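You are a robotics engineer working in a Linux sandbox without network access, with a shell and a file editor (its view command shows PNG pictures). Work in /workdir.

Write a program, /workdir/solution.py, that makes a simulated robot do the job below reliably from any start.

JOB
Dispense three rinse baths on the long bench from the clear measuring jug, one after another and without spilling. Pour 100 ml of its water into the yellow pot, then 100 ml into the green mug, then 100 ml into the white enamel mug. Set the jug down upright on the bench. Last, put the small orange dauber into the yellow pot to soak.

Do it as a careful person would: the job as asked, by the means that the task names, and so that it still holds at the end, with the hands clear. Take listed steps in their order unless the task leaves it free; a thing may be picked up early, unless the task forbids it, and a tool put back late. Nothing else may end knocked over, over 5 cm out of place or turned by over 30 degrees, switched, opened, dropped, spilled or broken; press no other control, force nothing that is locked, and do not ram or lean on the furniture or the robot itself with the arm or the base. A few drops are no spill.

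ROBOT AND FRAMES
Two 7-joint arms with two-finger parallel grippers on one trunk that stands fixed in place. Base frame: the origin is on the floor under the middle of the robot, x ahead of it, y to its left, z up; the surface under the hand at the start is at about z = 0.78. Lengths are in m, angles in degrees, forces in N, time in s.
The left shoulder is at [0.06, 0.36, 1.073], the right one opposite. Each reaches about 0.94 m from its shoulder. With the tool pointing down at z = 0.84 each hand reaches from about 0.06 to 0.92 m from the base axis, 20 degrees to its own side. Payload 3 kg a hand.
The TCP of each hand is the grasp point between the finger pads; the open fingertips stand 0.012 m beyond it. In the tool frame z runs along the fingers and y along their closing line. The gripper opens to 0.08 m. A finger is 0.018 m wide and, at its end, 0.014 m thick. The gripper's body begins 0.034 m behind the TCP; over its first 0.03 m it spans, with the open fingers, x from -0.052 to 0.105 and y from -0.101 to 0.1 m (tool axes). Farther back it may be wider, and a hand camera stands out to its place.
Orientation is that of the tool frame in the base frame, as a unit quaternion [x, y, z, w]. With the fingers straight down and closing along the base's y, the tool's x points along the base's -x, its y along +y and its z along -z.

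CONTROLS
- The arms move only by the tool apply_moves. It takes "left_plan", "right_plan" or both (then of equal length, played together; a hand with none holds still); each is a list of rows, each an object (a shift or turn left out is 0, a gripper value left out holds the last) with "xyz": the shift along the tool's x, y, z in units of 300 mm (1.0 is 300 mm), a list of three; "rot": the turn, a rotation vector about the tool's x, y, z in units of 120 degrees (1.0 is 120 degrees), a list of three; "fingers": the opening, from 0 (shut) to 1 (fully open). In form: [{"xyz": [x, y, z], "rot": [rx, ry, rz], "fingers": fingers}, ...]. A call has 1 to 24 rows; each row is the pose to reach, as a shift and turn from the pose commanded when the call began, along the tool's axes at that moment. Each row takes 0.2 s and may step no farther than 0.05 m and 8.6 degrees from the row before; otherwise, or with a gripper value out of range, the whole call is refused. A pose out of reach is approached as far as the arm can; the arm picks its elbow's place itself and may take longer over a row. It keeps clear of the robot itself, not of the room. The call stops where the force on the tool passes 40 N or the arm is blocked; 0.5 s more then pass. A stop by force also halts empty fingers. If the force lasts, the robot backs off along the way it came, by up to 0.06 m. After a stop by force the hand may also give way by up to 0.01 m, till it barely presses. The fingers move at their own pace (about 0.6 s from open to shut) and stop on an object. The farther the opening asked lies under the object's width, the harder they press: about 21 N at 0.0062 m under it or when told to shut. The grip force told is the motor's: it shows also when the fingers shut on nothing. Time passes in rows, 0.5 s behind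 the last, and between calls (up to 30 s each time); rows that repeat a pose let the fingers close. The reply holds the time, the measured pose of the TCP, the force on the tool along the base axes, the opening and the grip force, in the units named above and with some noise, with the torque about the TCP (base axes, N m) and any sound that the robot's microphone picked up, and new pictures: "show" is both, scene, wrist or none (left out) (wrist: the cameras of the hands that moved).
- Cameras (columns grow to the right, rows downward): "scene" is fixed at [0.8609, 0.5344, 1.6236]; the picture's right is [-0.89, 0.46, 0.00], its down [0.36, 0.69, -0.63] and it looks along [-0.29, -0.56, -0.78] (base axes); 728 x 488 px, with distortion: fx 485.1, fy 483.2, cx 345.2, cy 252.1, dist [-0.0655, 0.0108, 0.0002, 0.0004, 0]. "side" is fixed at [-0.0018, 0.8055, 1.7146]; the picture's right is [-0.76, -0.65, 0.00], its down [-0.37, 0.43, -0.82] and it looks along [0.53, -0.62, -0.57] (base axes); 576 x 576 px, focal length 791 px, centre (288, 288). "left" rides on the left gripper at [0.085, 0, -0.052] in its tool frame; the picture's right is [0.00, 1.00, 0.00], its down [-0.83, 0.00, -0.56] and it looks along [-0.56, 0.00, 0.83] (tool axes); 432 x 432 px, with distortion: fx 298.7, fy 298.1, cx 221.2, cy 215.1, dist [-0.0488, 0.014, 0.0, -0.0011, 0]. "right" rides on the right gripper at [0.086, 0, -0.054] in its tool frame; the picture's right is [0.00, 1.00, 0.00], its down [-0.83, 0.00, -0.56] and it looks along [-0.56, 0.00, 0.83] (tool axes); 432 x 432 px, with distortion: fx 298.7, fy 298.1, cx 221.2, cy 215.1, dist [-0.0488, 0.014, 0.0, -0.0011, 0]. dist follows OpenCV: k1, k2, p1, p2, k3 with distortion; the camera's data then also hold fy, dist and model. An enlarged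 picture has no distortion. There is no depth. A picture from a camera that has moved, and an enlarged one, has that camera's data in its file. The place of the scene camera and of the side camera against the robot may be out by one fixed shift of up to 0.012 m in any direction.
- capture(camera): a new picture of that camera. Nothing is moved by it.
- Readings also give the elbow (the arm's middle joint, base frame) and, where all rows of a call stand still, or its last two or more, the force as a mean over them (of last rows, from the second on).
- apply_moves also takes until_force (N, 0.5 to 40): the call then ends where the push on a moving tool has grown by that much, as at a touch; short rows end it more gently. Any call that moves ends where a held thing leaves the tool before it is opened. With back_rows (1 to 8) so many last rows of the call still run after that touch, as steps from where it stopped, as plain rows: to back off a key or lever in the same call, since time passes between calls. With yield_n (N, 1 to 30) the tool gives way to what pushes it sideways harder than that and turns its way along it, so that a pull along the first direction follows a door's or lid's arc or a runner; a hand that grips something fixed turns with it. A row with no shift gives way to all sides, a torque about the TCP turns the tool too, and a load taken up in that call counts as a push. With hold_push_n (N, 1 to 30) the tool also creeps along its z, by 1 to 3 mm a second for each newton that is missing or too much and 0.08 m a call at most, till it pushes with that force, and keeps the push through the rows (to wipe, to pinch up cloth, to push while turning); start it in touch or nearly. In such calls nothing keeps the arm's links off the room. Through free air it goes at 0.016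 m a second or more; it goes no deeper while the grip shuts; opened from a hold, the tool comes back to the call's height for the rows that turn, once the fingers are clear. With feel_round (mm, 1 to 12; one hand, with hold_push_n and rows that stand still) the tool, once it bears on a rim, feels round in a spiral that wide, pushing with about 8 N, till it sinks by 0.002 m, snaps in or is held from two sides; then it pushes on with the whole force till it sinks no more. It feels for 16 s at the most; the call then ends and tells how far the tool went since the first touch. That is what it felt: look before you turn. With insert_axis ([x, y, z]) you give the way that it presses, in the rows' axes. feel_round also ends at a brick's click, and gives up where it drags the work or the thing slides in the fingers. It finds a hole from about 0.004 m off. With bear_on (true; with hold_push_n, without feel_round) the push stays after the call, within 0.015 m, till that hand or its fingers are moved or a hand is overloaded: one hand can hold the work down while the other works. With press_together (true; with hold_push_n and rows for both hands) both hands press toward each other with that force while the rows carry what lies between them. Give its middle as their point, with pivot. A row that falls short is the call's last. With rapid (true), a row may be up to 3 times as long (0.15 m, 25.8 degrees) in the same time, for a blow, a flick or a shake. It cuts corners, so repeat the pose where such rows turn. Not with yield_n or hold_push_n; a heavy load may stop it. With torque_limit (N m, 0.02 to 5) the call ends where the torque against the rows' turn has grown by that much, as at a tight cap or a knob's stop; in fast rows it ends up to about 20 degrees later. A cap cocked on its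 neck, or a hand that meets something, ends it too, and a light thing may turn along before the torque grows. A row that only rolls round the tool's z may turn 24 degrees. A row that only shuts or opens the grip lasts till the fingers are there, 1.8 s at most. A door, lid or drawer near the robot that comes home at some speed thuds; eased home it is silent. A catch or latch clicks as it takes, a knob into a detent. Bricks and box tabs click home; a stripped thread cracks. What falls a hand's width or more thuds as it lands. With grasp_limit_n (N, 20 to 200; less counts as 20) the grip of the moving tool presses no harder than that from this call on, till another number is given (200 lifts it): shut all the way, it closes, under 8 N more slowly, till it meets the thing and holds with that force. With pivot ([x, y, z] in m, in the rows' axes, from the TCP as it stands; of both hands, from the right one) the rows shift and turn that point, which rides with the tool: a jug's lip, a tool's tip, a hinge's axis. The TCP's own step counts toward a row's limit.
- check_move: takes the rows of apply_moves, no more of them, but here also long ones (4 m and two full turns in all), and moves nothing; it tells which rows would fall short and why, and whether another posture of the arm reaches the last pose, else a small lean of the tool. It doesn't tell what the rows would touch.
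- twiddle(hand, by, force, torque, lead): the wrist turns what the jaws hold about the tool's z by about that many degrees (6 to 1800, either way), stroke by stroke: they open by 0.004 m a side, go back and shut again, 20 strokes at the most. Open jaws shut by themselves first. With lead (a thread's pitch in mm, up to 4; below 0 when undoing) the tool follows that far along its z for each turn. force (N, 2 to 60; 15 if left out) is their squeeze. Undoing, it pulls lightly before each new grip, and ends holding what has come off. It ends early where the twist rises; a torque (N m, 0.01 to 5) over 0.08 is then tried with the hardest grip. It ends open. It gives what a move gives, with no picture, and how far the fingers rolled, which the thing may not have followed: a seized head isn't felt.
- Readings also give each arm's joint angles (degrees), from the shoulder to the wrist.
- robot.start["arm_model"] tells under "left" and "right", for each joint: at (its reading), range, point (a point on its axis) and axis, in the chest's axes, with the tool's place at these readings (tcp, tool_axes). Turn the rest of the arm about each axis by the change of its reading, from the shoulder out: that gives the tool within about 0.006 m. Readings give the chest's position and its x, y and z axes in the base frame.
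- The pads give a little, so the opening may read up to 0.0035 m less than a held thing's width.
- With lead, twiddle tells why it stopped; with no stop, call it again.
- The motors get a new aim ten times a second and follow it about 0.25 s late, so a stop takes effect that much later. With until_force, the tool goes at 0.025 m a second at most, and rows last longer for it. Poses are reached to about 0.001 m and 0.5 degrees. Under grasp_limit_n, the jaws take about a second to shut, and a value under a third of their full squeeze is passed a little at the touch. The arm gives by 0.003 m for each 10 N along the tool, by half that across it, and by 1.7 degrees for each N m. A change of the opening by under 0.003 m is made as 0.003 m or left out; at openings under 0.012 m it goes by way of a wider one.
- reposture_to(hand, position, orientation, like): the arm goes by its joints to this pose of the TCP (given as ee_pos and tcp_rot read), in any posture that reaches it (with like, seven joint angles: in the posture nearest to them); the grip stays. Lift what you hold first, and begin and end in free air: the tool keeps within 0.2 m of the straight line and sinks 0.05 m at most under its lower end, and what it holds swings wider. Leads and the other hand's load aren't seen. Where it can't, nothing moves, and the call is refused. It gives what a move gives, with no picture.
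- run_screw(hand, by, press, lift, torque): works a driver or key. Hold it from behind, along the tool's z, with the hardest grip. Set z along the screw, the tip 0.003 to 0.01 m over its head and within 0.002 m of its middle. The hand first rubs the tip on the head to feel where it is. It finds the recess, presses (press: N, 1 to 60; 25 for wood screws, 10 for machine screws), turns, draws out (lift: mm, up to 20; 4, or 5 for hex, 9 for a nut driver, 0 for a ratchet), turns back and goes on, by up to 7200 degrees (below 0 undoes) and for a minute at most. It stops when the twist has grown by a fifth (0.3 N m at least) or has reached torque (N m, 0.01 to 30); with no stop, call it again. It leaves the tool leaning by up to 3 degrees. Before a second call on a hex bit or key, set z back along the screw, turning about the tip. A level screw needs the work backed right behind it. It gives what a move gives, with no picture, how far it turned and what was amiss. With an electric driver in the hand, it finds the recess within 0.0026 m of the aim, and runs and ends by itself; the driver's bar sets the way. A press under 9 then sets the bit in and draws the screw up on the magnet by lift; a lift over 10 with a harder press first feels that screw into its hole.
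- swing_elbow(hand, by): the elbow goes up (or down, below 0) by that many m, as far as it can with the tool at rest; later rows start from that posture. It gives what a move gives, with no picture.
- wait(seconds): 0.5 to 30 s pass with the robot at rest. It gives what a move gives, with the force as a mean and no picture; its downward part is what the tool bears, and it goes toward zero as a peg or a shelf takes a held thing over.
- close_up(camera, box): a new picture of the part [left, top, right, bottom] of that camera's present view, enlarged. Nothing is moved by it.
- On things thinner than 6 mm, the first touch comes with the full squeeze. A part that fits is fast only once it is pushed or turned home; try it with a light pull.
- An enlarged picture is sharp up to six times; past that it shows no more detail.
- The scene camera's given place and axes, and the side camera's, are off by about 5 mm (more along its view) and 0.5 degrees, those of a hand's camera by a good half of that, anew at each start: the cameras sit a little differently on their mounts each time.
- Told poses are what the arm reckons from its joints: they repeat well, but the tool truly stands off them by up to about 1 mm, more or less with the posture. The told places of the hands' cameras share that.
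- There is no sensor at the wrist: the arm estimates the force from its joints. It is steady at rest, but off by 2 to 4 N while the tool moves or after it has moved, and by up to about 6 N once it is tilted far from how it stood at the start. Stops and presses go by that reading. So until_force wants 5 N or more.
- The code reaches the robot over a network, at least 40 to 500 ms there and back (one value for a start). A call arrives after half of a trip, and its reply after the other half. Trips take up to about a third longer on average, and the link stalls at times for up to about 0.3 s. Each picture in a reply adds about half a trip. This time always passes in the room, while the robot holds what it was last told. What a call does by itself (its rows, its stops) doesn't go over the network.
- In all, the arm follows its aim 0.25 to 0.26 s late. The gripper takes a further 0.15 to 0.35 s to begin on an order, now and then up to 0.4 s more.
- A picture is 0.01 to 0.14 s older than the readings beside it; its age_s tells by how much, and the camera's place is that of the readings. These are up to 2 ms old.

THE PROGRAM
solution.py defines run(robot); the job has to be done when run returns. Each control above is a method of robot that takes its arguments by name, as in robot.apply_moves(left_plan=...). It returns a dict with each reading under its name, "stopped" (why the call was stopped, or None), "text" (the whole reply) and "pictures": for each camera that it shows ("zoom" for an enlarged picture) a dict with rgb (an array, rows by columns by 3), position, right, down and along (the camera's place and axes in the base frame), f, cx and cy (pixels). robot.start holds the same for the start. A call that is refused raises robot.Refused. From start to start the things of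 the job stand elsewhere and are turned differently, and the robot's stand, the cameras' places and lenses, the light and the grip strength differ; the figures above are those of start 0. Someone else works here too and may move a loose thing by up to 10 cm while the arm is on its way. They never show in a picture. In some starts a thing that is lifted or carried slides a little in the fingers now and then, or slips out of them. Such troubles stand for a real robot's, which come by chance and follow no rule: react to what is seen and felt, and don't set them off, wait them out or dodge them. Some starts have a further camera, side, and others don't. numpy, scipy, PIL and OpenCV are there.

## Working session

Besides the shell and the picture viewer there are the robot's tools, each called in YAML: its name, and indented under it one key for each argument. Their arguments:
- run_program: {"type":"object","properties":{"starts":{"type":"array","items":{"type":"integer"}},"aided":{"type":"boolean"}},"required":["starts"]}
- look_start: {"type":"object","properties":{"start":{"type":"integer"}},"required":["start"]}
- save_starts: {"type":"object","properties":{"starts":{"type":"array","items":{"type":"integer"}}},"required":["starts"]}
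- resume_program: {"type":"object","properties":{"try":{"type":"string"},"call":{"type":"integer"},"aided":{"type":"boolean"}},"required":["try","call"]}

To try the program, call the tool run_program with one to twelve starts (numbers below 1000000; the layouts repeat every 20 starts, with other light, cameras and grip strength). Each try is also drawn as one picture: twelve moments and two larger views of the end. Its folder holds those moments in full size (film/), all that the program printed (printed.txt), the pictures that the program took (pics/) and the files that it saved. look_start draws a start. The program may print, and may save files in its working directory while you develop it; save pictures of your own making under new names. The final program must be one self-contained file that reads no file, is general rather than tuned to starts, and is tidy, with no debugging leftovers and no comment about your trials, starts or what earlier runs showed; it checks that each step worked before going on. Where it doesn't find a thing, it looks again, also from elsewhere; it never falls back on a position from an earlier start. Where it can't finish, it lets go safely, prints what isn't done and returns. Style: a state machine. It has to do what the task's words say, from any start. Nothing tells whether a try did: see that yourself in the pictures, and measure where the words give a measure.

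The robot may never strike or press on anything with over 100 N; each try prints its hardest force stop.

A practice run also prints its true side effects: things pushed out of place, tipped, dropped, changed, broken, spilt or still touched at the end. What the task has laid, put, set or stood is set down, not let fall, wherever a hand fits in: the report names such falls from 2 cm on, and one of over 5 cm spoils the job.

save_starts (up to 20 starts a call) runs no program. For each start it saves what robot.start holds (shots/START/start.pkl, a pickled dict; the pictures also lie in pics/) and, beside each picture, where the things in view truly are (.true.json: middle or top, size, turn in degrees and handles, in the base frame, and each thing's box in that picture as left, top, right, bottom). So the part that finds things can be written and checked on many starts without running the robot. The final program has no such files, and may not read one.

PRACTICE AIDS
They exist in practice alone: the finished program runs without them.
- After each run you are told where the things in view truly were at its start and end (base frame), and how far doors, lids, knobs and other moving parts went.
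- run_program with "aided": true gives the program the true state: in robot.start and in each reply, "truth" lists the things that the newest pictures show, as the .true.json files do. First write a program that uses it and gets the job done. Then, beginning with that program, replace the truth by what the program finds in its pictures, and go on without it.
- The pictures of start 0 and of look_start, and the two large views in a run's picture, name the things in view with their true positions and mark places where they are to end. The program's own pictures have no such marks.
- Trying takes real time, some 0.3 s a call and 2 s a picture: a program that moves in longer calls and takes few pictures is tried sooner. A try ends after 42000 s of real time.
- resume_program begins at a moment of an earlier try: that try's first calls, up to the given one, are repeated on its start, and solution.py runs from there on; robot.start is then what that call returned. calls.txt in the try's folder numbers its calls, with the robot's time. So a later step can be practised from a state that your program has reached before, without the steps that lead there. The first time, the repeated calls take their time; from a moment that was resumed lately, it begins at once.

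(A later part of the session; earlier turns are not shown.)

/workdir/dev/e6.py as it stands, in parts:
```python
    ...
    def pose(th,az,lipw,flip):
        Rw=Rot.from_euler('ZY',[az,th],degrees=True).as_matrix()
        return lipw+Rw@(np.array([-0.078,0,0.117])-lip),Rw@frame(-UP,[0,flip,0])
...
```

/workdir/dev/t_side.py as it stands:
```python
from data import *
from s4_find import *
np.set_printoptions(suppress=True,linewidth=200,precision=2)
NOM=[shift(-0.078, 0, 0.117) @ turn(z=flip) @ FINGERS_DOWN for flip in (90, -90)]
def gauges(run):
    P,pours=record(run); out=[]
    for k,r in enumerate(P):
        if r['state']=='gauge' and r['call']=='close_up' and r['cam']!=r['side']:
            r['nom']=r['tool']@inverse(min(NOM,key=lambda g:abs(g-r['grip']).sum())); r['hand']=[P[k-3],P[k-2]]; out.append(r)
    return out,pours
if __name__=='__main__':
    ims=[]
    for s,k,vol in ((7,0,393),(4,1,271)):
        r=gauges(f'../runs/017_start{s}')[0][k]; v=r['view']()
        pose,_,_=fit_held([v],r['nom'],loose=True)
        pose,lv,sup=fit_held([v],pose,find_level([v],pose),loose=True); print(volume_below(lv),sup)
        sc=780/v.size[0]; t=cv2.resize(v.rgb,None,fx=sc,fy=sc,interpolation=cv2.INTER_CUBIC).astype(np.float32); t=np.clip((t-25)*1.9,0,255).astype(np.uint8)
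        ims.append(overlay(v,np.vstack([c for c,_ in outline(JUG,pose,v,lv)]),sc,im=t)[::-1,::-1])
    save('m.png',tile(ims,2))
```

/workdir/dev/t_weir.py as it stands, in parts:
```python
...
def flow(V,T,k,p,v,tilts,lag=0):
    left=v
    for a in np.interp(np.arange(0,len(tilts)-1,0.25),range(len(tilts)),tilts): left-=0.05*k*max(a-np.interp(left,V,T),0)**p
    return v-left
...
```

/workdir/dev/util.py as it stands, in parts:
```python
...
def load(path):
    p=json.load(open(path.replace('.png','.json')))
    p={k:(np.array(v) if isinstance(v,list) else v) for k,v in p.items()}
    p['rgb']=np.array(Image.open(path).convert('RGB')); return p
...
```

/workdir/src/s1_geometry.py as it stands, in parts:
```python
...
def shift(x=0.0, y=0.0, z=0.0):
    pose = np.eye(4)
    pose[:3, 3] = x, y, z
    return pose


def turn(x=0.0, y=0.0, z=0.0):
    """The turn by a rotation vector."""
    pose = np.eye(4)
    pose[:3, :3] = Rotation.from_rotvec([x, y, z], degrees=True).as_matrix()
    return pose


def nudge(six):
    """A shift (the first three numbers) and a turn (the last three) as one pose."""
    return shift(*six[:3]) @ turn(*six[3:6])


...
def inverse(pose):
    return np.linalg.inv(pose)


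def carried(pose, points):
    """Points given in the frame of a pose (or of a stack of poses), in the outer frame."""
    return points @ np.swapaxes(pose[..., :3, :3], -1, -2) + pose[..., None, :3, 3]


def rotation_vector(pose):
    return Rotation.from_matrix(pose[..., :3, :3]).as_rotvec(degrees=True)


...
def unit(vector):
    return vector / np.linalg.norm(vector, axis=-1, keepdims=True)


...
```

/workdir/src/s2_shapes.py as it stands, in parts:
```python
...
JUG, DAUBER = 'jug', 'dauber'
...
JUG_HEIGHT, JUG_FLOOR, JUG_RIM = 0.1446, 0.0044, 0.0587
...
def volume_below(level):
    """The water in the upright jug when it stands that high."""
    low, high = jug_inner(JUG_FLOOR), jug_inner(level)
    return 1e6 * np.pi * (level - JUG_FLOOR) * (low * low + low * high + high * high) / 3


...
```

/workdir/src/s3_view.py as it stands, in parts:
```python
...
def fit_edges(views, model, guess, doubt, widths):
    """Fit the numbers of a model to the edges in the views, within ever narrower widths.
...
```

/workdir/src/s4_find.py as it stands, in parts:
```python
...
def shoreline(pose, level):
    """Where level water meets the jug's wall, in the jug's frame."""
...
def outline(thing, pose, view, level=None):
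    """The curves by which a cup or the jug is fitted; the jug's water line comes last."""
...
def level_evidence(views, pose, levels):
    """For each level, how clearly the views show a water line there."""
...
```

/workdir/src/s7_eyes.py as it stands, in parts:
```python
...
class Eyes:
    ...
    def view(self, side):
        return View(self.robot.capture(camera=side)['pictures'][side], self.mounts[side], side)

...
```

View /workdir/dev/m.png

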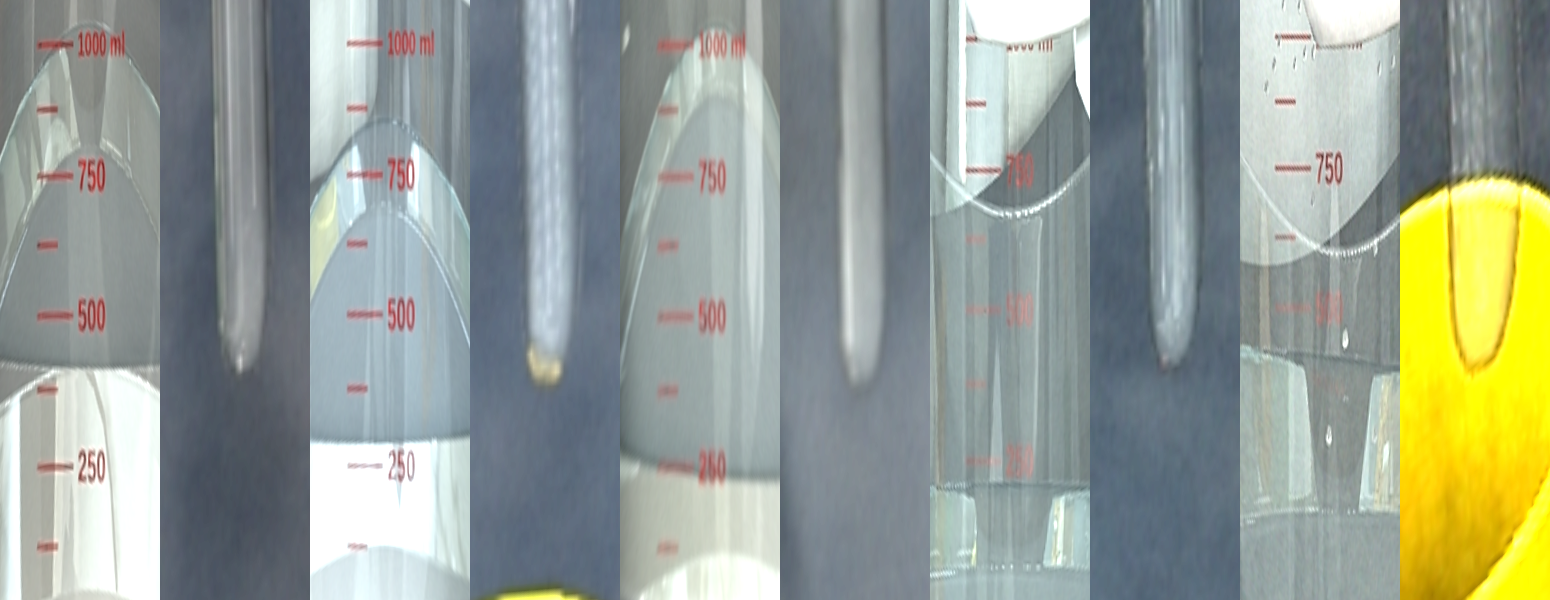

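```bash
cd /workdir/dev; cat > t_side3.py <<'E'
from t_side import *
PIV=shift(-0.056,0,0.114)
def fit(view,pose,level,widths,doubt,prior=None):
    axis=unit((pose[:3,3]-view.eye)*[1,1,0])
    placed=lambda n:pose@PIV@nudge(n)@inverse(PIV)
    def model(n,v):
        T=placed(n); C=outline(JUG,T,v)
        if level is not None: C.append((carried(T,shoreline(turn(*(n[7]*axis))@T,level+n[6])),False))
        return C
    n,sup=fit_edges([view],model,np.zeros(8),list(doubt),widths)
    return placed(n),level and level+n[6],sup[0],n[7]
def lev(v,p):
    L=np.arange(JUG_FLOOR+0.004,0.1,0.0003); return L[level_evidence([v],p,L).argmax()]
def gauge_side(v,nom,roll=1e-3):
    C=[]
    for dz in (0,0.005,0.01,0.016):
        p=fit(v,nom@shift(z=-dz),None,(0.003,0.003,0.002,0.0015,0.001,0.0007),[0.002,0.002,0.003,1,2,2,1,1])[0]
        C.append(fit(v,p,lev(v,p),(0.0015,0.001,0.0007,0.0005,0.0004,0.0004),[0.002,0.002,0.002,1,1,1,0.002,roll]))
    return max(C,key=lambda c:c[2][:2].sum()+c[2][-1]*1.5+c[2][2:-1].sum()*0.3)
if __name__=='__main__':
  for s in map(int,sys.argv[1:]):
    G,pours=gauges(f'../runs/017_start{s}')
    for r in G[:(5 if s in(4,7,8) else 3)]:
        v=r['view'](); pose,lv,sup,_=gauge_side(v,r['nom']); d=inverse(r['nom']@PIV)@pose@PIV
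        p2,lv2,_,roll=gauge_side(v,r['nom'],1.0); axis=unit((pose[:3,3]-v.eye)*[1,1,0]); d2=inverse(r['nom']@PIV)@turn(*(roll*axis))@p2@PIV
        print(s,r['n'],'%.1f'%volume_below(lv),(1000*d[:3,3]).round(1),rotation_vector(d),'sup %.2f %.2f'%(sup.mean(),sup[-1]),'| %.1f roll %.2f pitch %.2f'%(volume_below(lv2),roll,rotation_vector(d2)[1]))
E
python3 t_side3.py 3 4 6 7 8
```

```text
3 24 447.3 [-1.4 -1.  -3.3] [-0.27  3.1   0.14] sup 0.61 0.60 | 447.5 roll -0.33 pitch 2.78
3 32 308.8 [-1.4 -1.5 -3.2] [-0.21  3.29  0.05] sup 0.61 0.67 | 308.9 roll -0.19 pitch 3.10
3 40 185.9 [ -1.4   3.6 -14.3] [-0.13  4.12 -5.74] sup 0.63 0.68 | 186.0 roll -0.23 pitch 3.90
4 30 425.5 [ 0.8  2.1 -2.7] [-0.21  1.37 -0.7 ] sup 0.45 0.55 | 425.3 roll -0.16 pitch 1.53
4 38 272.6 [ 1.3  1.  -2.7] [-0.45  1.3   1.05] sup 0.61 0.67 | 272.5 roll -0.27 pitch 1.58
4 46 161.9 [ 1.2  1.4 -2.5] [-0.41  1.47  0.94] sup 0.64 0.64 | 161.8 roll -0.17 pitch 1.64
4 54 79.0 [-2.7 -2.3 -3. ] [-0.55  2.36  1.8 ] sup 0.66 0.68 | 79.2 roll -0.28 pitch 2.07
4 62 78.1 [-2.8 -2.7 -3.2] [-0.69  2.47  1.97] sup 0.64 0.68 | 78.3 roll -0.32 pitch 2.13
6 14 387.7 [-1.3  0.1 -0.1] [ 0.15 -0.06 -0.23] sup 0.65 0.53 | 387.1 roll 0.27 pitch 0.22
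6 22 233.3 [-1.3  0.1 -0.2] [ 0.42  0.26 -0.34] sup 0.70 0.73 | 233.3 roll -0.03 pitch 0.24
6 30 104.9 [-1.2  2.8 -2.6] [ 1.13  2.49 -3.58] sup 0.75 0.66 | 104.9 roll -0.04 pitch 2.45
7 14 394.8 [-1.   1.3 -1.2] [ 0.46  0.52 -0.47] sup 0.51 0.61 | 394.8 roll 0.01 pitch 0.51
7 22 237.0 [-0.7  1.4 -1.3] [ 0.55  0.68 -0.42] sup 0.53 0.63 | 237.0 roll 0.17 pitch 0.51
7 30 139.4 [-1.   1.3 -1.7] [ 0.6   0.74 -0.33] sup 0.55 0.67 | 139.4 roll 0.13 pitch 0.60
7 38 63.6 [-1.1  1.2 -1.5] [ 0.61  0.81 -0.28] sup 0.55 0.67 | 63.7 roll 0.17 pitch 0.63
7 46 60.4 [-0.8  1.2 -1.6] [ 0.67  0.95 -0.31] sup 0.56 0.66 | 60.4 roll 0.16 pitch 0.78
8 24 429.9 [-1.1 -1.1 -2.5] [-0.22  2.38  0.04] sup 0.50 0.52 | 429.6 roll -0.15 pitch 2.22
8 32 289.8 [-0.8  2.1 -3.1] [ 0.09  2.7  -2.01] sup 0.61 0.74 | 289.9 roll 0.06 pitch 2.65
8 46 287.0 [-0.8  3.2  0.2] [-0.32  1.61 -0.58] sup 0.50 0.61 | 286.9 roll 0.16 pitch 1.46
8 54 180.4 [-0.9  3.3 -0.3] [-0.36  1.94 -1.16] sup 0.53 0.69 | 180.4 roll 0.03 pitch 1.91
8 62 96.5 [-0.6  3.  -0.3] [-0.47  1.79 -0.78] sup 0.53 0.65 | 96.5 roll 0.14 pitch 1.65
```

```bash
cd /workdir/dev; cat > t_weir2.py <<'E'
import t_side3, os
from t_side import *
from t_weir import model,flow,least_squares
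if not os.path.exists('weir017.pkl'):
    D=[]
    for s,n in ((3,1),(4,5),(6,1),(7,5),(8,5)):
        R=pickle.load(open(f'../runs/017_start{s}/rec.pkl','rb')); G,_=gauges(f'../runs/017_start{s}'); res={}
        for r in G[:7]:
            v=r['view'](); p,lv,_,roll=t_side3.gauge_side(v,r['nom'],1.0); axis=unit((p[:3,3]-v.eye)*[1,1,0]); res[r['n']]=(volume_below(lv),inverse(turn(*(roll*axis))@p)@r['tool'])
        last=prev=None; k=0
        for r in R:
            if r.get('n') in res: prev,last=last,res[r['n']]
            if r.get('state')=='pour': believed=r['grip']
            if 'pour' in r and k<n:
                k+=1; c=[rotation_vector(believed@inverse(g))[1] for _,g in (prev,last)]; D.append((s,prev[0],last[0],r['pour'],c))
    pickle.dump(D,open('weir017.pkl','wb'))
D=pickle.load(open('weir017.pkl','rb'))
print([(s,round(a),round(a-b),np.round(c,1).tolist()) for s,a,b,t,c in D])
for free in (['h0','k'],['h0','k','p'],['h0','k','out'],['h0','k','foot'],['h0','k','out','foot','p']):
    base=dict(h0=1.0,k=0.5,p=2.0,out=11.6,foot=115.)
    def res(x):
        q={**base,**dict(zip(free,x))}; V,T=model(q['foot']/1e3,q['out']/1e3,q['h0']/1e3); return np.array([flow(V,T,q['k'],q['p'],v0,t+np.mean(c))-(v0-v1) for s,v0,v1,t,c in D])
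    r=least_squares(res,[base[f] for f in free],diff_step=1e-3,loss='soft_l1',f_scale=3); print(dict(zip(free,r.x.round(2).tolist())),'rms %.1f'%r.fun.std(),r.fun.round(0))
E
python3 t_weir2.py
```

```text
[(3, 447, 139, [-1.3, -1.0]), (4, 425, 153, [-0.7, -0.7]), (4, 272, 111, [-0.3, -0.3]), (4, 162, 83, [-0.5, -0.0]), (4, 79, 1, [0.1, 0.1]), (4, 78, 2, [0.0, 0.1]), (6, 387, 154, [0.1, 0.1]), (7, 395, 158, [-0.2, -0.2]), (7, 237, 98, [-0.1, -0.1]), (7, 139, 76, [-0.2, -0.1]), (7, 64, 3, [-0.1, 0.1]), (7, 60, 3, [0.0, 0.1]), (8, 430, 140, [-1.4, -1.0]), (8, 287, 106, [-0.4, 0.0]), (8, 180, 84, [-0.3, -0.6]), (8, 97, 3, [-0.1, 0.1]), (8, 94, 1, [-0.0, 0.1])]
{'h0': 3.4, 'k': 2.23} rms 4.9 [ 2. -6.  2. -5. -1. -2.  7. -1.  4. -2. -3. -3. -5. 14. -1. -3. -1.]
{'h0': 2.29, 'k': 0.0, 'p': 21.18} rms 4.8 [ 4. -5.  1. -6. -1. -2.  8. -1.  2. -2. -3. -3. -4. 14. -3. -3. -1.]
{'h0': 0.65, 'k': 0.68, 'out': 15.46} rms 4.0 [ 3. -5. -0. -5.  2.  1.  8. -1.  2. -2.  0. -0. -3. 11. -2. -1.  1.]
{'h0': -0.76, 'k': 0.93, 'foot': 122.95} rms 3.2 [ 6. -3. -5. -3.  1.  1.  6. -1. -1.  2.  1.  1. -1.  6. -1. -2. -0.]
{'h0': 0.93, 'k': 4.15, 'out': 13.29, 'foot': 120.37, 'p': 1.21} rms 3.0 [ 5. -4. -4. -3.  1.  1.  3. -4.  0.  2. -0. -0. -0.  7. -0. -3. -1.]
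```

```bash
cd /workdir; ls; ls dev src; wc -l src/*; cat dev/mk.sh; cat dev/build.py; cat dev/wrap.py; cat dev/ed.py
```

```text
dev
pics
runs
shots
solution.py
src
start0
dev:
_flag.py
build.py
ctlfit.py
data.py
e1.py
e2.py
e3.py
e4.py
e5.py
e6.py
e7.py
e8.py
ed.py
fing.py
fing2.py
fingshape.py
fit0.py
fitall.py
fitcups.py
fitjug.py
jugfit.npy
lib0.py
look.pkl
m.png
m2.png
mk.sh
mont.py
ortho.py
rect.py
rect2.py
scene0.png
scene1.png
scene2.png
scene3.png
scene4.png
slides.py
summ.py
t_bench.py
t_box.py
t_col.py
t_dbg.py
t_find.py
t_find2.py
t_handle.py
t_held.py
t_look.py
t_plan.py
t_show.py
t_side.py
t_side2.py
t_side3.py
t_tri.py
t_weir.py
t_weir2.py
util.py
weir017.pkl
wrap.py

src:
s1_geometry.py
s2_shapes.py
s3_view.py
s4_find.py
s5_arm.py
s6_pour.py
s7_eyes.py
s8_job.py
  105 src/s1_geometry.py
  162 src/s2_shapes.py
  153 src/s3_view.py
  245 src/s4_find.py
  190 src/s5_arm.py
  157 src/s6_pour.py
   70 src/s7_eyes.py
  371 src/s8_job.py
 1453 total
#!/bin/bash
# usage: mk.sh DRYVALUE [extra.py]
cd /workdir; echo "DRY=$1" > dev/_flag.py; python3 dev/build.py dev/_flag.py dev/wrap.py $2
import sys,glob
parts=sorted(glob.glob('/workdir/src/s[0-9]*.py'))
skip=[a[1:] for a in sys.argv[1:] if a.startswith('-')]
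txt=''.join(''.join(l for l in open(p) if 'BUILD-DROP' not in l) for p in parts if not any(k in p for k in skip))
for f in sys.argv[1:]:
    if not f.startswith('-'): txt+='\n\n'+open(f).read()
open('/workdir/solution.py','w').write(txt); compile(txt,'solution.py','exec'); print(len(txt.split('\n')),'lines')
import time, pickle, traceback
LOG=open('log.txt','w'); TRACE=open('trace.txt','w'); REC=[]; CTX=dict(state='INIT',n=0,truth={},clock=0,job=None,calls=0)
def log(*a): LOG.write(f"[{CTX['calls']} {CTX['clock']:.0f}s] "+' '.join(map(str,a))+'\n'); LOG.flush()
NAMES={POT:('yellow pot',0,0),MUG:('mug',0.019,0),ENAMEL:('enamel mug',0.016,0),JUG:('measuring jug',0.0137,180),DAUBER:('mask dauber',0,0)}
def true_place(th):
    n,off,flip=NAMES[th]; t=CTX['truth'].get(n)
    if t is None: return None
    a=np.radians(t['yaw']); return standing(*(np.array(t['centre'][:2])-off*np.array([np.cos(a),np.sin(a)])),t['yaw']+flip)
class Proxy:
    def __init__(s,r): s.r=r; s.start=r.start; s.Refused=r.Refused; s.note(r.start)
    def note(s,rep):
        job=CTX['job']
        for t in rep.get('truth') or []:
            if 'centre' not in t: continue
            old=CTX['truth'].get(t['name']); CTX['truth'][t['name']]=t
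            held=job and job.held and NAMES[job.held][0]==t['name']
            if old and not held and np.linalg.norm(np.subtract(old['centre'],t['centre']))>0.0025 and not old.get('held'): log('TRUTH-MOVED',t['name'],old['centre'],old['yaw'],'->',t['centre'],t['yaw'],'tilt',t['tilt'],'tcp dist',[[round(float(np.linalg.norm(np.subtract(p,old['centre']))),2) for p in (CTX.get(k,(0,0,0)),rep.get(k,(0,0,0)))] for k in ('left_ee_pos','right_ee_pos')])
            if held:
                t['held']=True; k=job.arm.side
                if k+'_ee_pos' in rep:
                    rel=1000*Rotation.from_quat(rep[k+'_tcp_rot']).inv().apply(np.subtract(t['centre'],rep[k+'_ee_pos'])); t['rel']=old.get('rel',rel)
                    TRACE.write(f"{CTX['calls']} {CTX['clock']:.1f} {CTX['state']} {t['name'][:4]} {rel.round(1)} tilt {t['tilt']} o {rep[k+'_opening']}\n"); TRACE.flush()
                    if np.linalg.norm(rel-t['rel'])>3.2: log('SLID',t['name'],t['rel'].round(1),'->',rel.round(1),'tilt',t['tilt'],'z',t['foot_top_z'],'o',rep[k+'_opening']); t['rel']=rel
                elif 'rel' in old: t['rel']=old['rel']
        for k in ('left_ee_pos','right_ee_pos'):
            if k in rep: CTX[k]=rep[k]
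    def __getattr__(s,name):
        def call(**k):
            t=time.time()
            try: rep=getattr(s.r,name)(**k)
            except s.Refused as e: log('REFUSED',name,e); raise
            finally: CTX['calls']+=1
            dt=time.time()-t; c0=CTX['clock']; CTX['clock']=rep.get('clock',c0); s.note(rep)
            extra=[l for l in rep['text'].split('\n') if l and 'joints allow' not in l and not l.startswith(('left_','right_','chest','clock','truth'))]
            if name in('apply_moves','wait','reposture_to') and (rep.get('stopped') or extra or dt>40): log(name,'real %.0f robot %.1f'%(dt,CTX['clock']-c0),rep.get('stopped'),str(extra)[:260] if extra else '')
            if name=='check_move' and 'fall short' in rep['text']: log('check_move',rep['text'][:160].replace('\n',' '))
            if rep.get('pictures'):
                job=CTX['job']; CTX['n']+=1
                REC.append(dict(n=CTX['n'],call=name,cam=k.get('camera'),state=CTX['state'],clock=CTX['clock'],mounts=dict(job.eyes.mounts),truth=dict(CTX['truth']),things={str(a):b for a,b in job.room.things.items()},edge=job.room.edge,
                    side=job.arm and job.arm.side,tool=job.arm and job.arm.measured,cmd=job.arm and job.arm.pose,grip=job.grip,held=job.held,volume=job.volume,upright=job.upright))
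            return rep
        return call
def wrap_state(name):
    f=getattr(Job,name)
    def g(self):
        CTX['job']=self; CTX['state']=name; log('==',name)
        try: return f(self)
        except Exception as e: log('!!',type(e).__name__,e); raise
    setattr(Job,name,g)
def errors(self,things):
    out=[]
    for th in THINGS:
        T=true_place(th)
        if th==self.held: continue
        out.append(f"{str(th)[:3]}{'' if th in things else '?'}"+('' if T is None or th not in self.room.things else ':%.0f'%(1000*np.hypot(*(T-self.room.things[th])[:2,3]))))
    return ' '.join(out)
_look=Job.look
def look(self,*a,**k):
    r=_look(self,*a,**k); log('look',self.arm.side[0],'z %.3f'%self.arm.measured[2,3],'o %.4f'%self.arm.opening,errors(self,r[0])); return r
Job.look=look
def ingrip(self):
    d=inverse(min(POURING_GRIPS,key=lambda g:abs(g-self.grip).sum())@inverse(self.grip)@shift(-0.06,0,0.117))@shift(-0.06,0,0.117); d=inverse(d)
    return f"d {np.round(1000*d[:3,3],1)} {np.round(rotation_vector(d),2)}"
_gauge=Job.gauge
def gauge(self):
    tipped=self.tipped; v0=self.volume; off=np.mean(self.offsets)
    if DRY and tipped is not None: self.tipped=None; self.due.pop(0)
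    r=_gauge(self); t=CTX['truth'].get('measuring jug')
    log('gauge %.1f'%self.volume,'dose %.1f'%(v0-self.volume),ingrip(self),'tilt %.1f'%tilt(self.arm.measured@inverse(self.grip)),'true',t and t['tilt'],'ref',np.round(rotation_vector(self.upright),2),'offsets',np.round(self.offsets,2))
    if tipped is not None: REC.append(dict(pour=tipped,v0=v0,v1=self.volume,off=off))
    return r
Job.gauge=gauge
if DRY:
    def dosing_tilts(volume,dose): return np.full(2,brim_tilt(volume)-READY)
for st in State:
    if st is not State.DONE: wrap_state(st.name.lower())
_run=run
def run(robot):
    t=time.time()
    try: _run(Proxy(robot))
    except Exception: log(traceback.format_exc()); print(traceback.format_exc()[-600:])
    finally: log('END real %.0f'%(time.time()-t)); pickle.dump(REC,open('rec.pkl','wb'))
def inspect(self):
    CTX['state']='inspect'
    for cup in CUPS:
        c=self.room.things[cup][:3,3]+[0,0,cup.height]
        arm=self.arm
        goals=[looking(c+turn(z=a)[:3,:3]@[0.085,0,0.27],c,turn(z=b)[:3,:3]@[1,0,0]) for a in range(0,360,60) for b in range(0,360,45)]
        if not self.travel(arm,goals): log('inspect: cannot',cup); continue
        arm.rest(0.5); v=self.eyes.view(arm.side); self.eyes.enlarged(v,carried(self.room.things[cup],ring(cup.rim,np.array([[0.0],[cup.height]]),np.arange(0,360,20)))); REC[-1]['cup']=str(cup)
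_take_dauber=Job.take_dauber
def take_dauber(self):
    if not DRY and not CTX.get('inspected'): CTX['inspected']=1; inspect(self)
    return _take_dauber(self)
Job.take_dauber=take_dauber
def sub(p,*pairs):
    p='/workdir/src/'+p; s=open(p).read()
    for a,b in zip(pairs[::2],pairs[1::2]):
        assert a in s,a
        s=s.replace(a,b)
    open(p,'w').write(s)
def block(p,a,b,new):
    p='/workdir/src/'+p; s=open(p).read(); i=s.index(a); j=s.index(b,i) if b else len(s)
    open(p,'w').write(s[:i]+new+s[j:])
```

```bash
cd /workdir; cat src/s1_geometry.py src/s2_shapes.py src/s3_view.py
```

```text
"""Pour three 100 ml rinse baths from the measuring jug, set the jug down and soak the dauber.

The things are found by fitting their outlines to the camera pictures. The jug is held from above,
across handle and wall. A dose is set by how far the jug is tipped, and checked by its water level.
Lengths are in m, volumes in ml and angles in degrees; poses are 4 x 4 matrices in the base frame.
"""
import contextlib
import copy
import itertools
from dataclasses import dataclass
from enum import Enum, auto

import cv2
import numpy as np
from scipy.ndimage import gaussian_filter1d, maximum_filter
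from scipy.optimize import brentq
from scipy.spatial.transform import Rotation

BENCH_Z = 0.78
BENCH_DEPTH = 0.60
SIDES = {'left': 1, 'right': -1}
UP = np.array([0.0, 0.0, 1.0])


class Failure(Exception):
    """The job cannot go on."""


# ---------------------------------------------------------------- geometry

def shift(x=0.0, y=0.0, z=0.0):
    pose = np.eye(4)
    pose[:3, 3] = x, y, z
    return pose


def turn(x=0.0, y=0.0, z=0.0):
    """The turn by a rotation vector."""
    pose = np.eye(4)
    pose[:3, :3] = Rotation.from_rotvec([x, y, z], degrees=True).as_matrix()
    return pose


def nudge(six):
    """A shift (the first three numbers) and a turn (the last three) as one pose."""
    return shift(*six[:3]) @ turn(*six[3:6])


def framed(origin, x, y, z):
    pose = shift(*origin)
    pose[:3, :3] = Rotation.from_matrix(np.stack([x, y, z], 1)).as_matrix()
    return pose


def inverse(pose):
    return np.linalg.inv(pose)


def carried(pose, points):
    """Points given in the frame of a pose (or of a stack of poses), in the outer frame."""
    return points @ np.swapaxes(pose[..., :3, :3], -1, -2) + pose[..., None, :3, 3]


def rotation_vector(pose):
    return Rotation.from_matrix(pose[..., :3, :3]).as_rotvec(degrees=True)


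def heading(pose):
    """The compass direction of a pose's x axis."""
    return np.degrees(np.arctan2(pose[..., 1, 0], pose[..., 0, 0]))


def tilt(pose):
    """The angle between a pose's z axis and the vertical."""
    return np.degrees(np.arccos(np.clip(pose[..., 2, 2], -1, 1)))


def wrapped(angle):
    return (angle + 180) % 360 - 180


def apart(pose, other):
    return np.linalg.norm(pose[..., :3, 3] - other[..., :3, 3], axis=-1)


def unit(vector):
    return vector / np.linalg.norm(vector, axis=-1, keepdims=True)


def ring(radius, height, angles):
    """Points round the z axis; the arguments broadcast."""
    angles = np.radians(angles)
    return np.stack(np.broadcast_arrays(radius * np.cos(angles), radius * np.sin(angles), height), -1).reshape(-1, 3)


def lattice(xs, ys, zs):
    return np.array(list(itertools.product(xs, ys, zs)), float)


def standing(x, y, yaw=0.0, height=0.0):
    """The pose of an upright thing, that high over the bench."""
    return shift(x, y, BENCH_Z + height) @ turn(z=yaw)


FINGERS_DOWN = turn(y=180)
from s1_geometry import *  # BUILD-DROP


# ---------------------------------------------------------------- the things and the hand

@dataclass(frozen=True)
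class Cup:
    name: str
    height: float
    rim: float          # outer radius at the top
    mouth: float        # inner radius at the top
    foot: float         # outer radius at the bench
    seam: tuple         # radius and height of the line round the top where its shade changes
    handle: float       # how far the handle stands out from the axis

    def __str__(self):
        return self.name


POT = Cup('yellow pot', 0.100, 0.0380, 0.0350, 0.0334, (0.0365, 0.1000), 0.0)
MUG = Cup('green mug', 0.095, 0.0399, 0.0365, 0.0380, (0.0384, 0.0944), 0.080)
ENAMEL = Cup('enamel mug', 0.080, 0.0450, 0.0400, 0.0408, (0.0416, 0.0765), 0.076)
CUPS = (POT, MUG, ENAMEL)
JUG, DAUBER = 'jug', 'dauber'
THINGS = (*CUPS, JUG, DAUBER)

# The jug's frame lies in the middle of its bottom, with x toward the spout.
JUG_HEIGHT, JUG_FLOOR, JUG_RIM = 0.1446, 0.0044, 0.0587
SPOUT_OUT, SPOUT_WIDTH, SPOUT_FOOT = 0.0116, 12.3, 0.115
HANDLE_BAR = np.linspace([-0.0938, 0, 0.04], [-0.096, 0, 0.112], 12)
HANDLE_TOP = np.linspace([-0.064, 0, 0.1342], [-0.082, 0, 0.1345], 8)
LIP = np.array([JUG_RIM + SPOUT_OUT, 0.0, JUG_HEIGHT])


def jug_outer(height):
    return 0.04995 + 0.0663 * height


def jug_inner(height):
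    return 0.0481 + 0.0637 * height


def spout(height, angles):
    """How far the spout bulges from the wall."""
    rise = np.clip((height - SPOUT_FOOT) / (JUG_HEIGHT - SPOUT_FOOT), 0, 1)
    return SPOUT_OUT * rise * np.exp(-0.5 * (wrapped(angles) / SPOUT_WIDTH) ** 2)


def jug_hull():
    """Points on the outside of the jug, closest along the side that it pours from."""
    def wall(heights, angles):
        return ring(jug_outer(heights[:, None]) + spout(heights[:, None], angles), heights[:, None], angles)
    return np.vstack([wall(np.linspace(0, JUG_HEIGHT, 5), np.arange(20, 341, 20)),
                      wall(np.linspace(0, JUG_HEIGHT, 19), np.zeros(1)),
                      ring(0.022, 0.0, np.arange(0, 360, 60)),
                      lattice([-0.101], [-0.01, 0.01], [0.022, 0.08, 0.135])])


JUG_HULL = jug_hull()
JUG_SLICES = np.linspace(JUG_FLOOR, JUG_HEIGHT, 1403)


def volume_below(level):
    """The water in the upright jug when it stands that high."""
    low, high = jug_inner(JUG_FLOOR), jug_inner(level)
    return 1e6 * np.pi * (level - JUG_FLOOR) * (low * low + low * high + high * high) / 3


def level_of(volume):
    return np.interp(volume, volume_below(JUG_SLICES), JUG_SLICES)


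def volume_at_brim(tilts):
    """The water that just reaches the lip of the jug at each tilt."""
    radii = jug_inner(JUG_SLICES)
    shore = LIP[0] + (JUG_SLICES - LIP[2]) / np.tan(np.radians(tilts))[:, None]
    wet = np.arccos(np.clip(shore / radii, -1, 1))
    return 1e6 * (radii ** 2 * (wet - np.sin(wet) * np.cos(wet))).mean(1) * (JUG_HEIGHT - JUG_FLOOR)


BRIM_TILTS = np.arange(81, 5, -0.5)
BRIM_VOLUMES = volume_at_brim(BRIM_TILTS)


def brim_tilt(volume):
    return np.interp(volume, BRIM_VOLUMES, BRIM_TILTS)


# The dauber's frame lies in the middle of its foot; the profile gives radius and height.
DAUBER_PROFILE = np.array([[0.0105, 0.0], [0.0115, 0.007], [0.009, 0.018], [0.0105, 0.046], [0.0075, 0.053]])
DAUBER_HULL = ring(DAUBER_PROFILE[:, :1], DAUBER_PROFILE[:, 1:], np.arange(0, 360, 30))

MAX_OPENING = 0.08
CAMERA = framed([0.0862, 0, -0.0535], [0, 1, 0], [-0.8266, 0, -0.5628], [-0.5628, 0, 0.8266])


def hand_hull(opening=MAX_OPENING):
    """Points on the outside of the fingers, the palm and what is mounted on it, in the tool frame."""
    depths = np.arange(0.012, -0.033, -0.002)
    backs = opening / 2 + np.interp(-depths, [0.005, 0.02], [0.0132, 0.024])
    fingers = [[x, sign * y, z] for y, z in zip(backs, depths) for sign in (1, -1) for x in (-0.009, 0.009)]
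    across, narrow = np.linspace(-0.1, 0.1, 11), np.linspace(-0.022, 0.022, 3)
    palm = [lattice([-x, x], across, [z]) for x, z in ((0.015, -0.033), (0.029, -0.047), (0.032, -0.09))]
    mounted = [lattice([x], narrow, [z]) for x, z in ((-0.053, -0.042), (-0.053, -0.083), (-0.04, -0.042),
                                                      (0.069, -0.058), (0.088, -0.044), (0.113, -0.072))]
    return np.vstack([fingers, *palm, *mounted])


HAND_HULL = hand_hull()


# ---------------------------------------------------------------- what must not be touched

class Room:
    """The furniture as boxes, and the things that stand on the bench as upright cylinders."""

    def __init__(self, bench_edge):
        self.edge = bench_edge
        self.middle = bench_edge + 0.2
        self.things = {}
        wall = bench_edge + BENCH_DEPTH
        self.boxes = np.array([
            [[wall - 0.03, -2, 0], [3, 2, 3]],                        # the wall and what hangs on it
            [[bench_edge + 0.17, 0.44, 0], [3, 2, 1.02]],             # the case on the left
            [[bench_edge + 0.26, 0.46, 0], [3, 2, 3]],                # the screen on that case
            [[bench_edge, -2, 0], [3, -0.31, BENCH_Z + 0.04]],        # the tray on the right
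            [[-1, -2, 0], [0.18, 2, 1.0]]])                           # the robot's own mount

    def cylinders(self, without=()):
        """x, y, radius and top of each."""
        rows = []
        for thing, pose in self.things.items():
            if thing in without:
                continue
            if thing == JUG:
                parts = [(0, 0, 0.06, JUG_HEIGHT), (0.055, 0, 0.017, JUG_HEIGHT), (-0.083, 0, 0.021, JUG_HEIGHT)]
            elif thing == DAUBER:
                parts = [(0, z, 0.013, 0.012 + 0.042 * pose[2, 2] + pose[2, 3] - BENCH_Z) for z in (0.01, 0.043)]
            else:
                parts = [(0, 0, thing.rim, thing.height)]
                parts += [(x, 0, 0.012, thing.height - 0.004) for x in np.arange(thing.handle - 0.012, 0.04, -0.015)]
            rows += [(*(pose @ [x, 0, z, 1])[:2], radius, BENCH_Z + top) for x, z, radius, top in parts]
        return rows

    def gap(self, points, without=()):
        """How far each point stays from the furniture and the things (the bench top aside)."""
        x, y, z = np.moveaxis(points.astype(np.float32), -1, 0)
        gap = np.full(x.shape, np.inf, np.float32)
        for low, high in self.boxes.tolist():
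            outside = [np.maximum(a - value, value - b) for value, a, b in zip((x, y, z), low, high)]
            gap = np.minimum(gap, np.maximum(np.maximum(outside[0], outside[1]), outside[2]))
        for cx, cy, radius, top in self.cylinders(without):
            gap = np.minimum(gap, np.maximum(np.hypot(x - cx, y - cy) - radius, z - top))
        return gap

    def lift(self, points, margin):
        """How far each set of the jug's points has to rise to clear the bench and the other things."""
        x, y, z = np.moveaxis(points, -1, 0)
        floor = np.full(z.shape, BENCH_Z + 0.01)
        for cx, cy, radius, top in self.cylinders(without=(JUG,)):
            floor = np.where(np.hypot(x - cx, y - cy) < radius + margin, np.maximum(floor, top), floor)
        return (floor + margin - z).max(-1)
from s1_geometry import *  # BUILD-DROP


# ---------------------------------------------------------------- pictures

COLOURS = {     # the range of hues, the least saturation and the least brightness
    'yellow': (34, 68, 0.55, 14), 'green': (85, 165, 0.33, 14), 'orange': (4, 28, 0.45, 60)}


class View:
    """A picture and the camera that took it; `mount` corrects the camera's told pose."""

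    def __init__(self, picture, mount=np.eye(4), camera=None):
        self.rgb, self.camera = picture['rgb'], camera
        self.told = framed(picture['position'], picture['right'], picture['down'], picture['along'])
        self.pose = self.told @ mount
        self.focal = np.array([picture['f'], picture.get('fy', picture['f'])])
        self.centre = np.array([picture['cx'], picture['cy']])
        self.distortion = np.zeros(5) if picture.get('dist') is None else picture['dist']
        self.size = np.array(self.rgb.shape[1::-1])
        self.tone = cv2.GaussianBlur(np.log(self.rgb.astype(np.float32) + 25), (0, 0), 0.7)

    @property
    def eye(self):
        return self.pose[:3, 3]

    def pixels(self, points):
        local = (points - self.eye) @ self.pose[:3, :3]
        flat = np.clip(local[..., :2] / np.maximum(local[..., 2:], 1e-3), -1.5, 1.5)
        x, y = flat[..., 0], flat[..., 1]
        k1, k2, p1, p2, k3 = self.distortion
        r2 = x * x + y * y
        radial = 1 + r2 * (k1 + r2 * (k2 + r2 * k3))
        bent = np.stack([x * radial + 2 * p1 * x * y + p2 * (r2 + 2 * x * x),
                         y * radial + 2 * p2 * x * y + p1 * (r2 + 2 * y * y)], -1)
        return bent * self.focal + self.centre

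    def shows(self, pixels):
        return ((pixels > 2) & (pixels < self.size - 3)).all(-1)

    def scale(self, point):
        """Pixels for each metre at that point."""
        return self.focal[0] / max((point - self.eye) @ self.pose[:3, 2], 0.02)

    def spot(self, pixel, height):
        """The point that high over the bench which is seen at a pixel."""
        aim = np.asarray(pixel, float)
        for _ in range(4):
            ray = self.pose[:3, :3] @ [*(aim - self.centre) / self.focal, 1]
            aim = aim + pixel - self.pixels(self.eye + ray)
        return self.eye + ray * (BENCH_Z + height - self.eye[2]) / min(ray[2], -1e-3)

    def coloured(self, name):
        """1 for each pixel that has that colour, else 0."""
        blurred = cv2.GaussianBlur(self.rgb.astype(np.float32), (0, 0), 0.7)
        hue, saturation, value = cv2.split(cv2.cvtColor(blurred, cv2.COLOR_RGB2HSV))
        if name == 'pale':
            return ((saturation < 0.3) & (value > 60)).astype(np.float32)
        low, high, rich, bright = COLOURS[name]
        return ((hue > low) & (hue < high) & (saturation > rich) & (value > bright)).astype(np.float32)

    def plan(self, image, xs, ys, height):
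        """An image of this view laid on a level plane (rows along x), and where that is in view."""
        pixels = self.pixels(np.stack(np.broadcast_arrays(xs[:, None], ys, BENCH_Z + height), -1))
        return sampled(image, pixels), self.shows(pixels)


def sampled(image, pixels):
    pixels = pixels.astype(np.float32)
    return cv2.remap(image, pixels[..., 0], pixels[..., 1], cv2.INTER_LINEAR, borderMode=cv2.BORDER_REPLICATE)


def edge_offsets(view, points, ridge, width):
    """Look across a curve for an edge (or a thin bright ridge) within about that width.

    Gives the curve's normals in the picture, how far along them the edge lies, how sure that is,
    and the width, all in pixels.
    """
    pixels = view.pixels(points)
    along = np.gradient(pixels, axis=0)
    along /= np.linalg.norm(along, axis=1, keepdims=True) + 1e-9
    normals = along[:, ::-1] * [-1, 1]
    scale = view.scale(points.mean(0))
    spread = max(width * scale, 0.8)
    offsets = np.arange(-int(3 * spread + 6), int(3 * spread + 6) + 0.1, 0.5)
    across = pixels[:, None] + normals[:, None] * offsets[:, None]
    profile = sum(sampled(view.tone, across + k * along[:, None]) for k in (-2, 0, 2)) / 3
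    if ridge:
        blur = 2 * max(0.0008 * scale, 0.8)
        strength = np.maximum(-gaussian_filter1d(profile.mean(2), blur, axis=1, order=2) * blur ** 2, 0) ** 2
    else:
        strength = ((gaussian_filter1d(profile, 1.5, axis=1, order=1) * 1.5) ** 2).sum(2)
    weights = strength / (strength.max(1, keepdims=True) + 0.02 ** 2) * np.exp(-0.5 * (offsets / spread) ** 2)
    found = (weights * offsets).sum(1) / (weights.sum(1) + 1e-9)
    return normals, found, weights.max(1) * view.shows(pixels), spread


def fit_edges(views, model, guess, doubt, widths):
    """Fit the numbers of a model to the edges in the views, within ever narrower widths.

    `model(numbers, view)` lists curves as (points, is a ridge); `doubt` tells how far each number may
    be off the guess. Gives the numbers and, for each view, how well each curve lies on an edge (0 to 1).
    """
    guess, doubt = np.asarray(guess, float), np.asarray(doubt, float)
    numbers = guess.copy()
    for width in widths:
        normal, pull, support = np.diag(doubt ** -2), (guess - numbers) / doubt ** 2, []
        for view in views:
            curves = model(numbers, view)
            varied = [model(numbers + change, view) for change in np.diag(doubt * 1e-3)]
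            support.append([])
            for k, (points, ridge) in enumerate(curves):
                normals, found, sure, spread = edge_offsets(view, points, ridge, width)
                moves = view.pixels(np.stack([other[k][0] for other in varied])) - view.pixels(points)
                slopes = (moves * normals).sum(2) / (doubt * 1e-3)[:, None]
                normal += slopes * sure @ slopes.T / spread ** 2
                pull += slopes @ (sure * found) / spread ** 2
                support[-1].append(sure.sum() / max(view.shows(view.pixels(points)).sum(), 5))
        numbers = numbers + np.linalg.solve(normal, pull)
    return numbers, np.array(support)


def calibrate(picture, tool):
    """The error in a hand camera's mount, from where it sees the edges of the open fingers."""
    view, steps = View(picture), np.linspace(0, 1, 10)
    edges = [lattice([0.0104], [sign * 0.0485], 0.012 * steps - 0.0039) for sign in (1, -1)]
    edges += [lattice(0.014 * steps - 0.0054, [sign * 0.0475], [-0.0059]) for sign in (1, -1)]
    points = np.vstack(edges)
    outward = np.sign(points) * [0, 0.0012, 0]
    shifts = lattice(np.arange(-9, 10), np.arange(-9, 10), np.arange(-13.5, 14, 1.5)) / 1000
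    outside, inside = (sampled(view.tone.mean(2), view.pixels(
        carried(tool, points + side * outward) - (shifts @ view.told[:3, :3].T)[:, None])) for side in (1, -1))
    rough = shifts[np.clip(outside - inside, -1, 0.7).mean(1).argmax()]

    def model(six, _):
        return [(carried(view.told @ inverse(view.told @ nudge(six)) @ tool, edge), False) for edge in edges]

    six, _ = fit_edges([view], model, [*rough, 0, 0, 0], [0.003] * 3 + [0.005, 0.005, 0.17],
                       [0.0007, 0.0005, 0.0003, 0.0003, 0.0002])
    return nudge(six)


def find_bench(views):
    """The x of the bench's near edge: the bench is a dark band between the floor and the wall."""
    xs, ys = np.arange(0.1, 1.3, 0.004), np.arange(-0.3, 0.4, 0.01)
    depth = round(BENCH_DEPTH / 0.004)
    score = 0
    for view in views:
        tone, shown = view.plan(view.tone.mean(2), xs, ys, 0.0)
        rise = np.clip(np.roll(tone, -3, 0) - np.roll(tone, 3, 0), -0.6, 0.6)
        rise = (rise * (np.roll(shown, -3, 0) & np.roll(shown, 3, 0))).mean(1)
        score = score + rise[depth:] - rise[:-depth]
    return xs[np.argmax(gaussian_filter1d(score, 2))]
```

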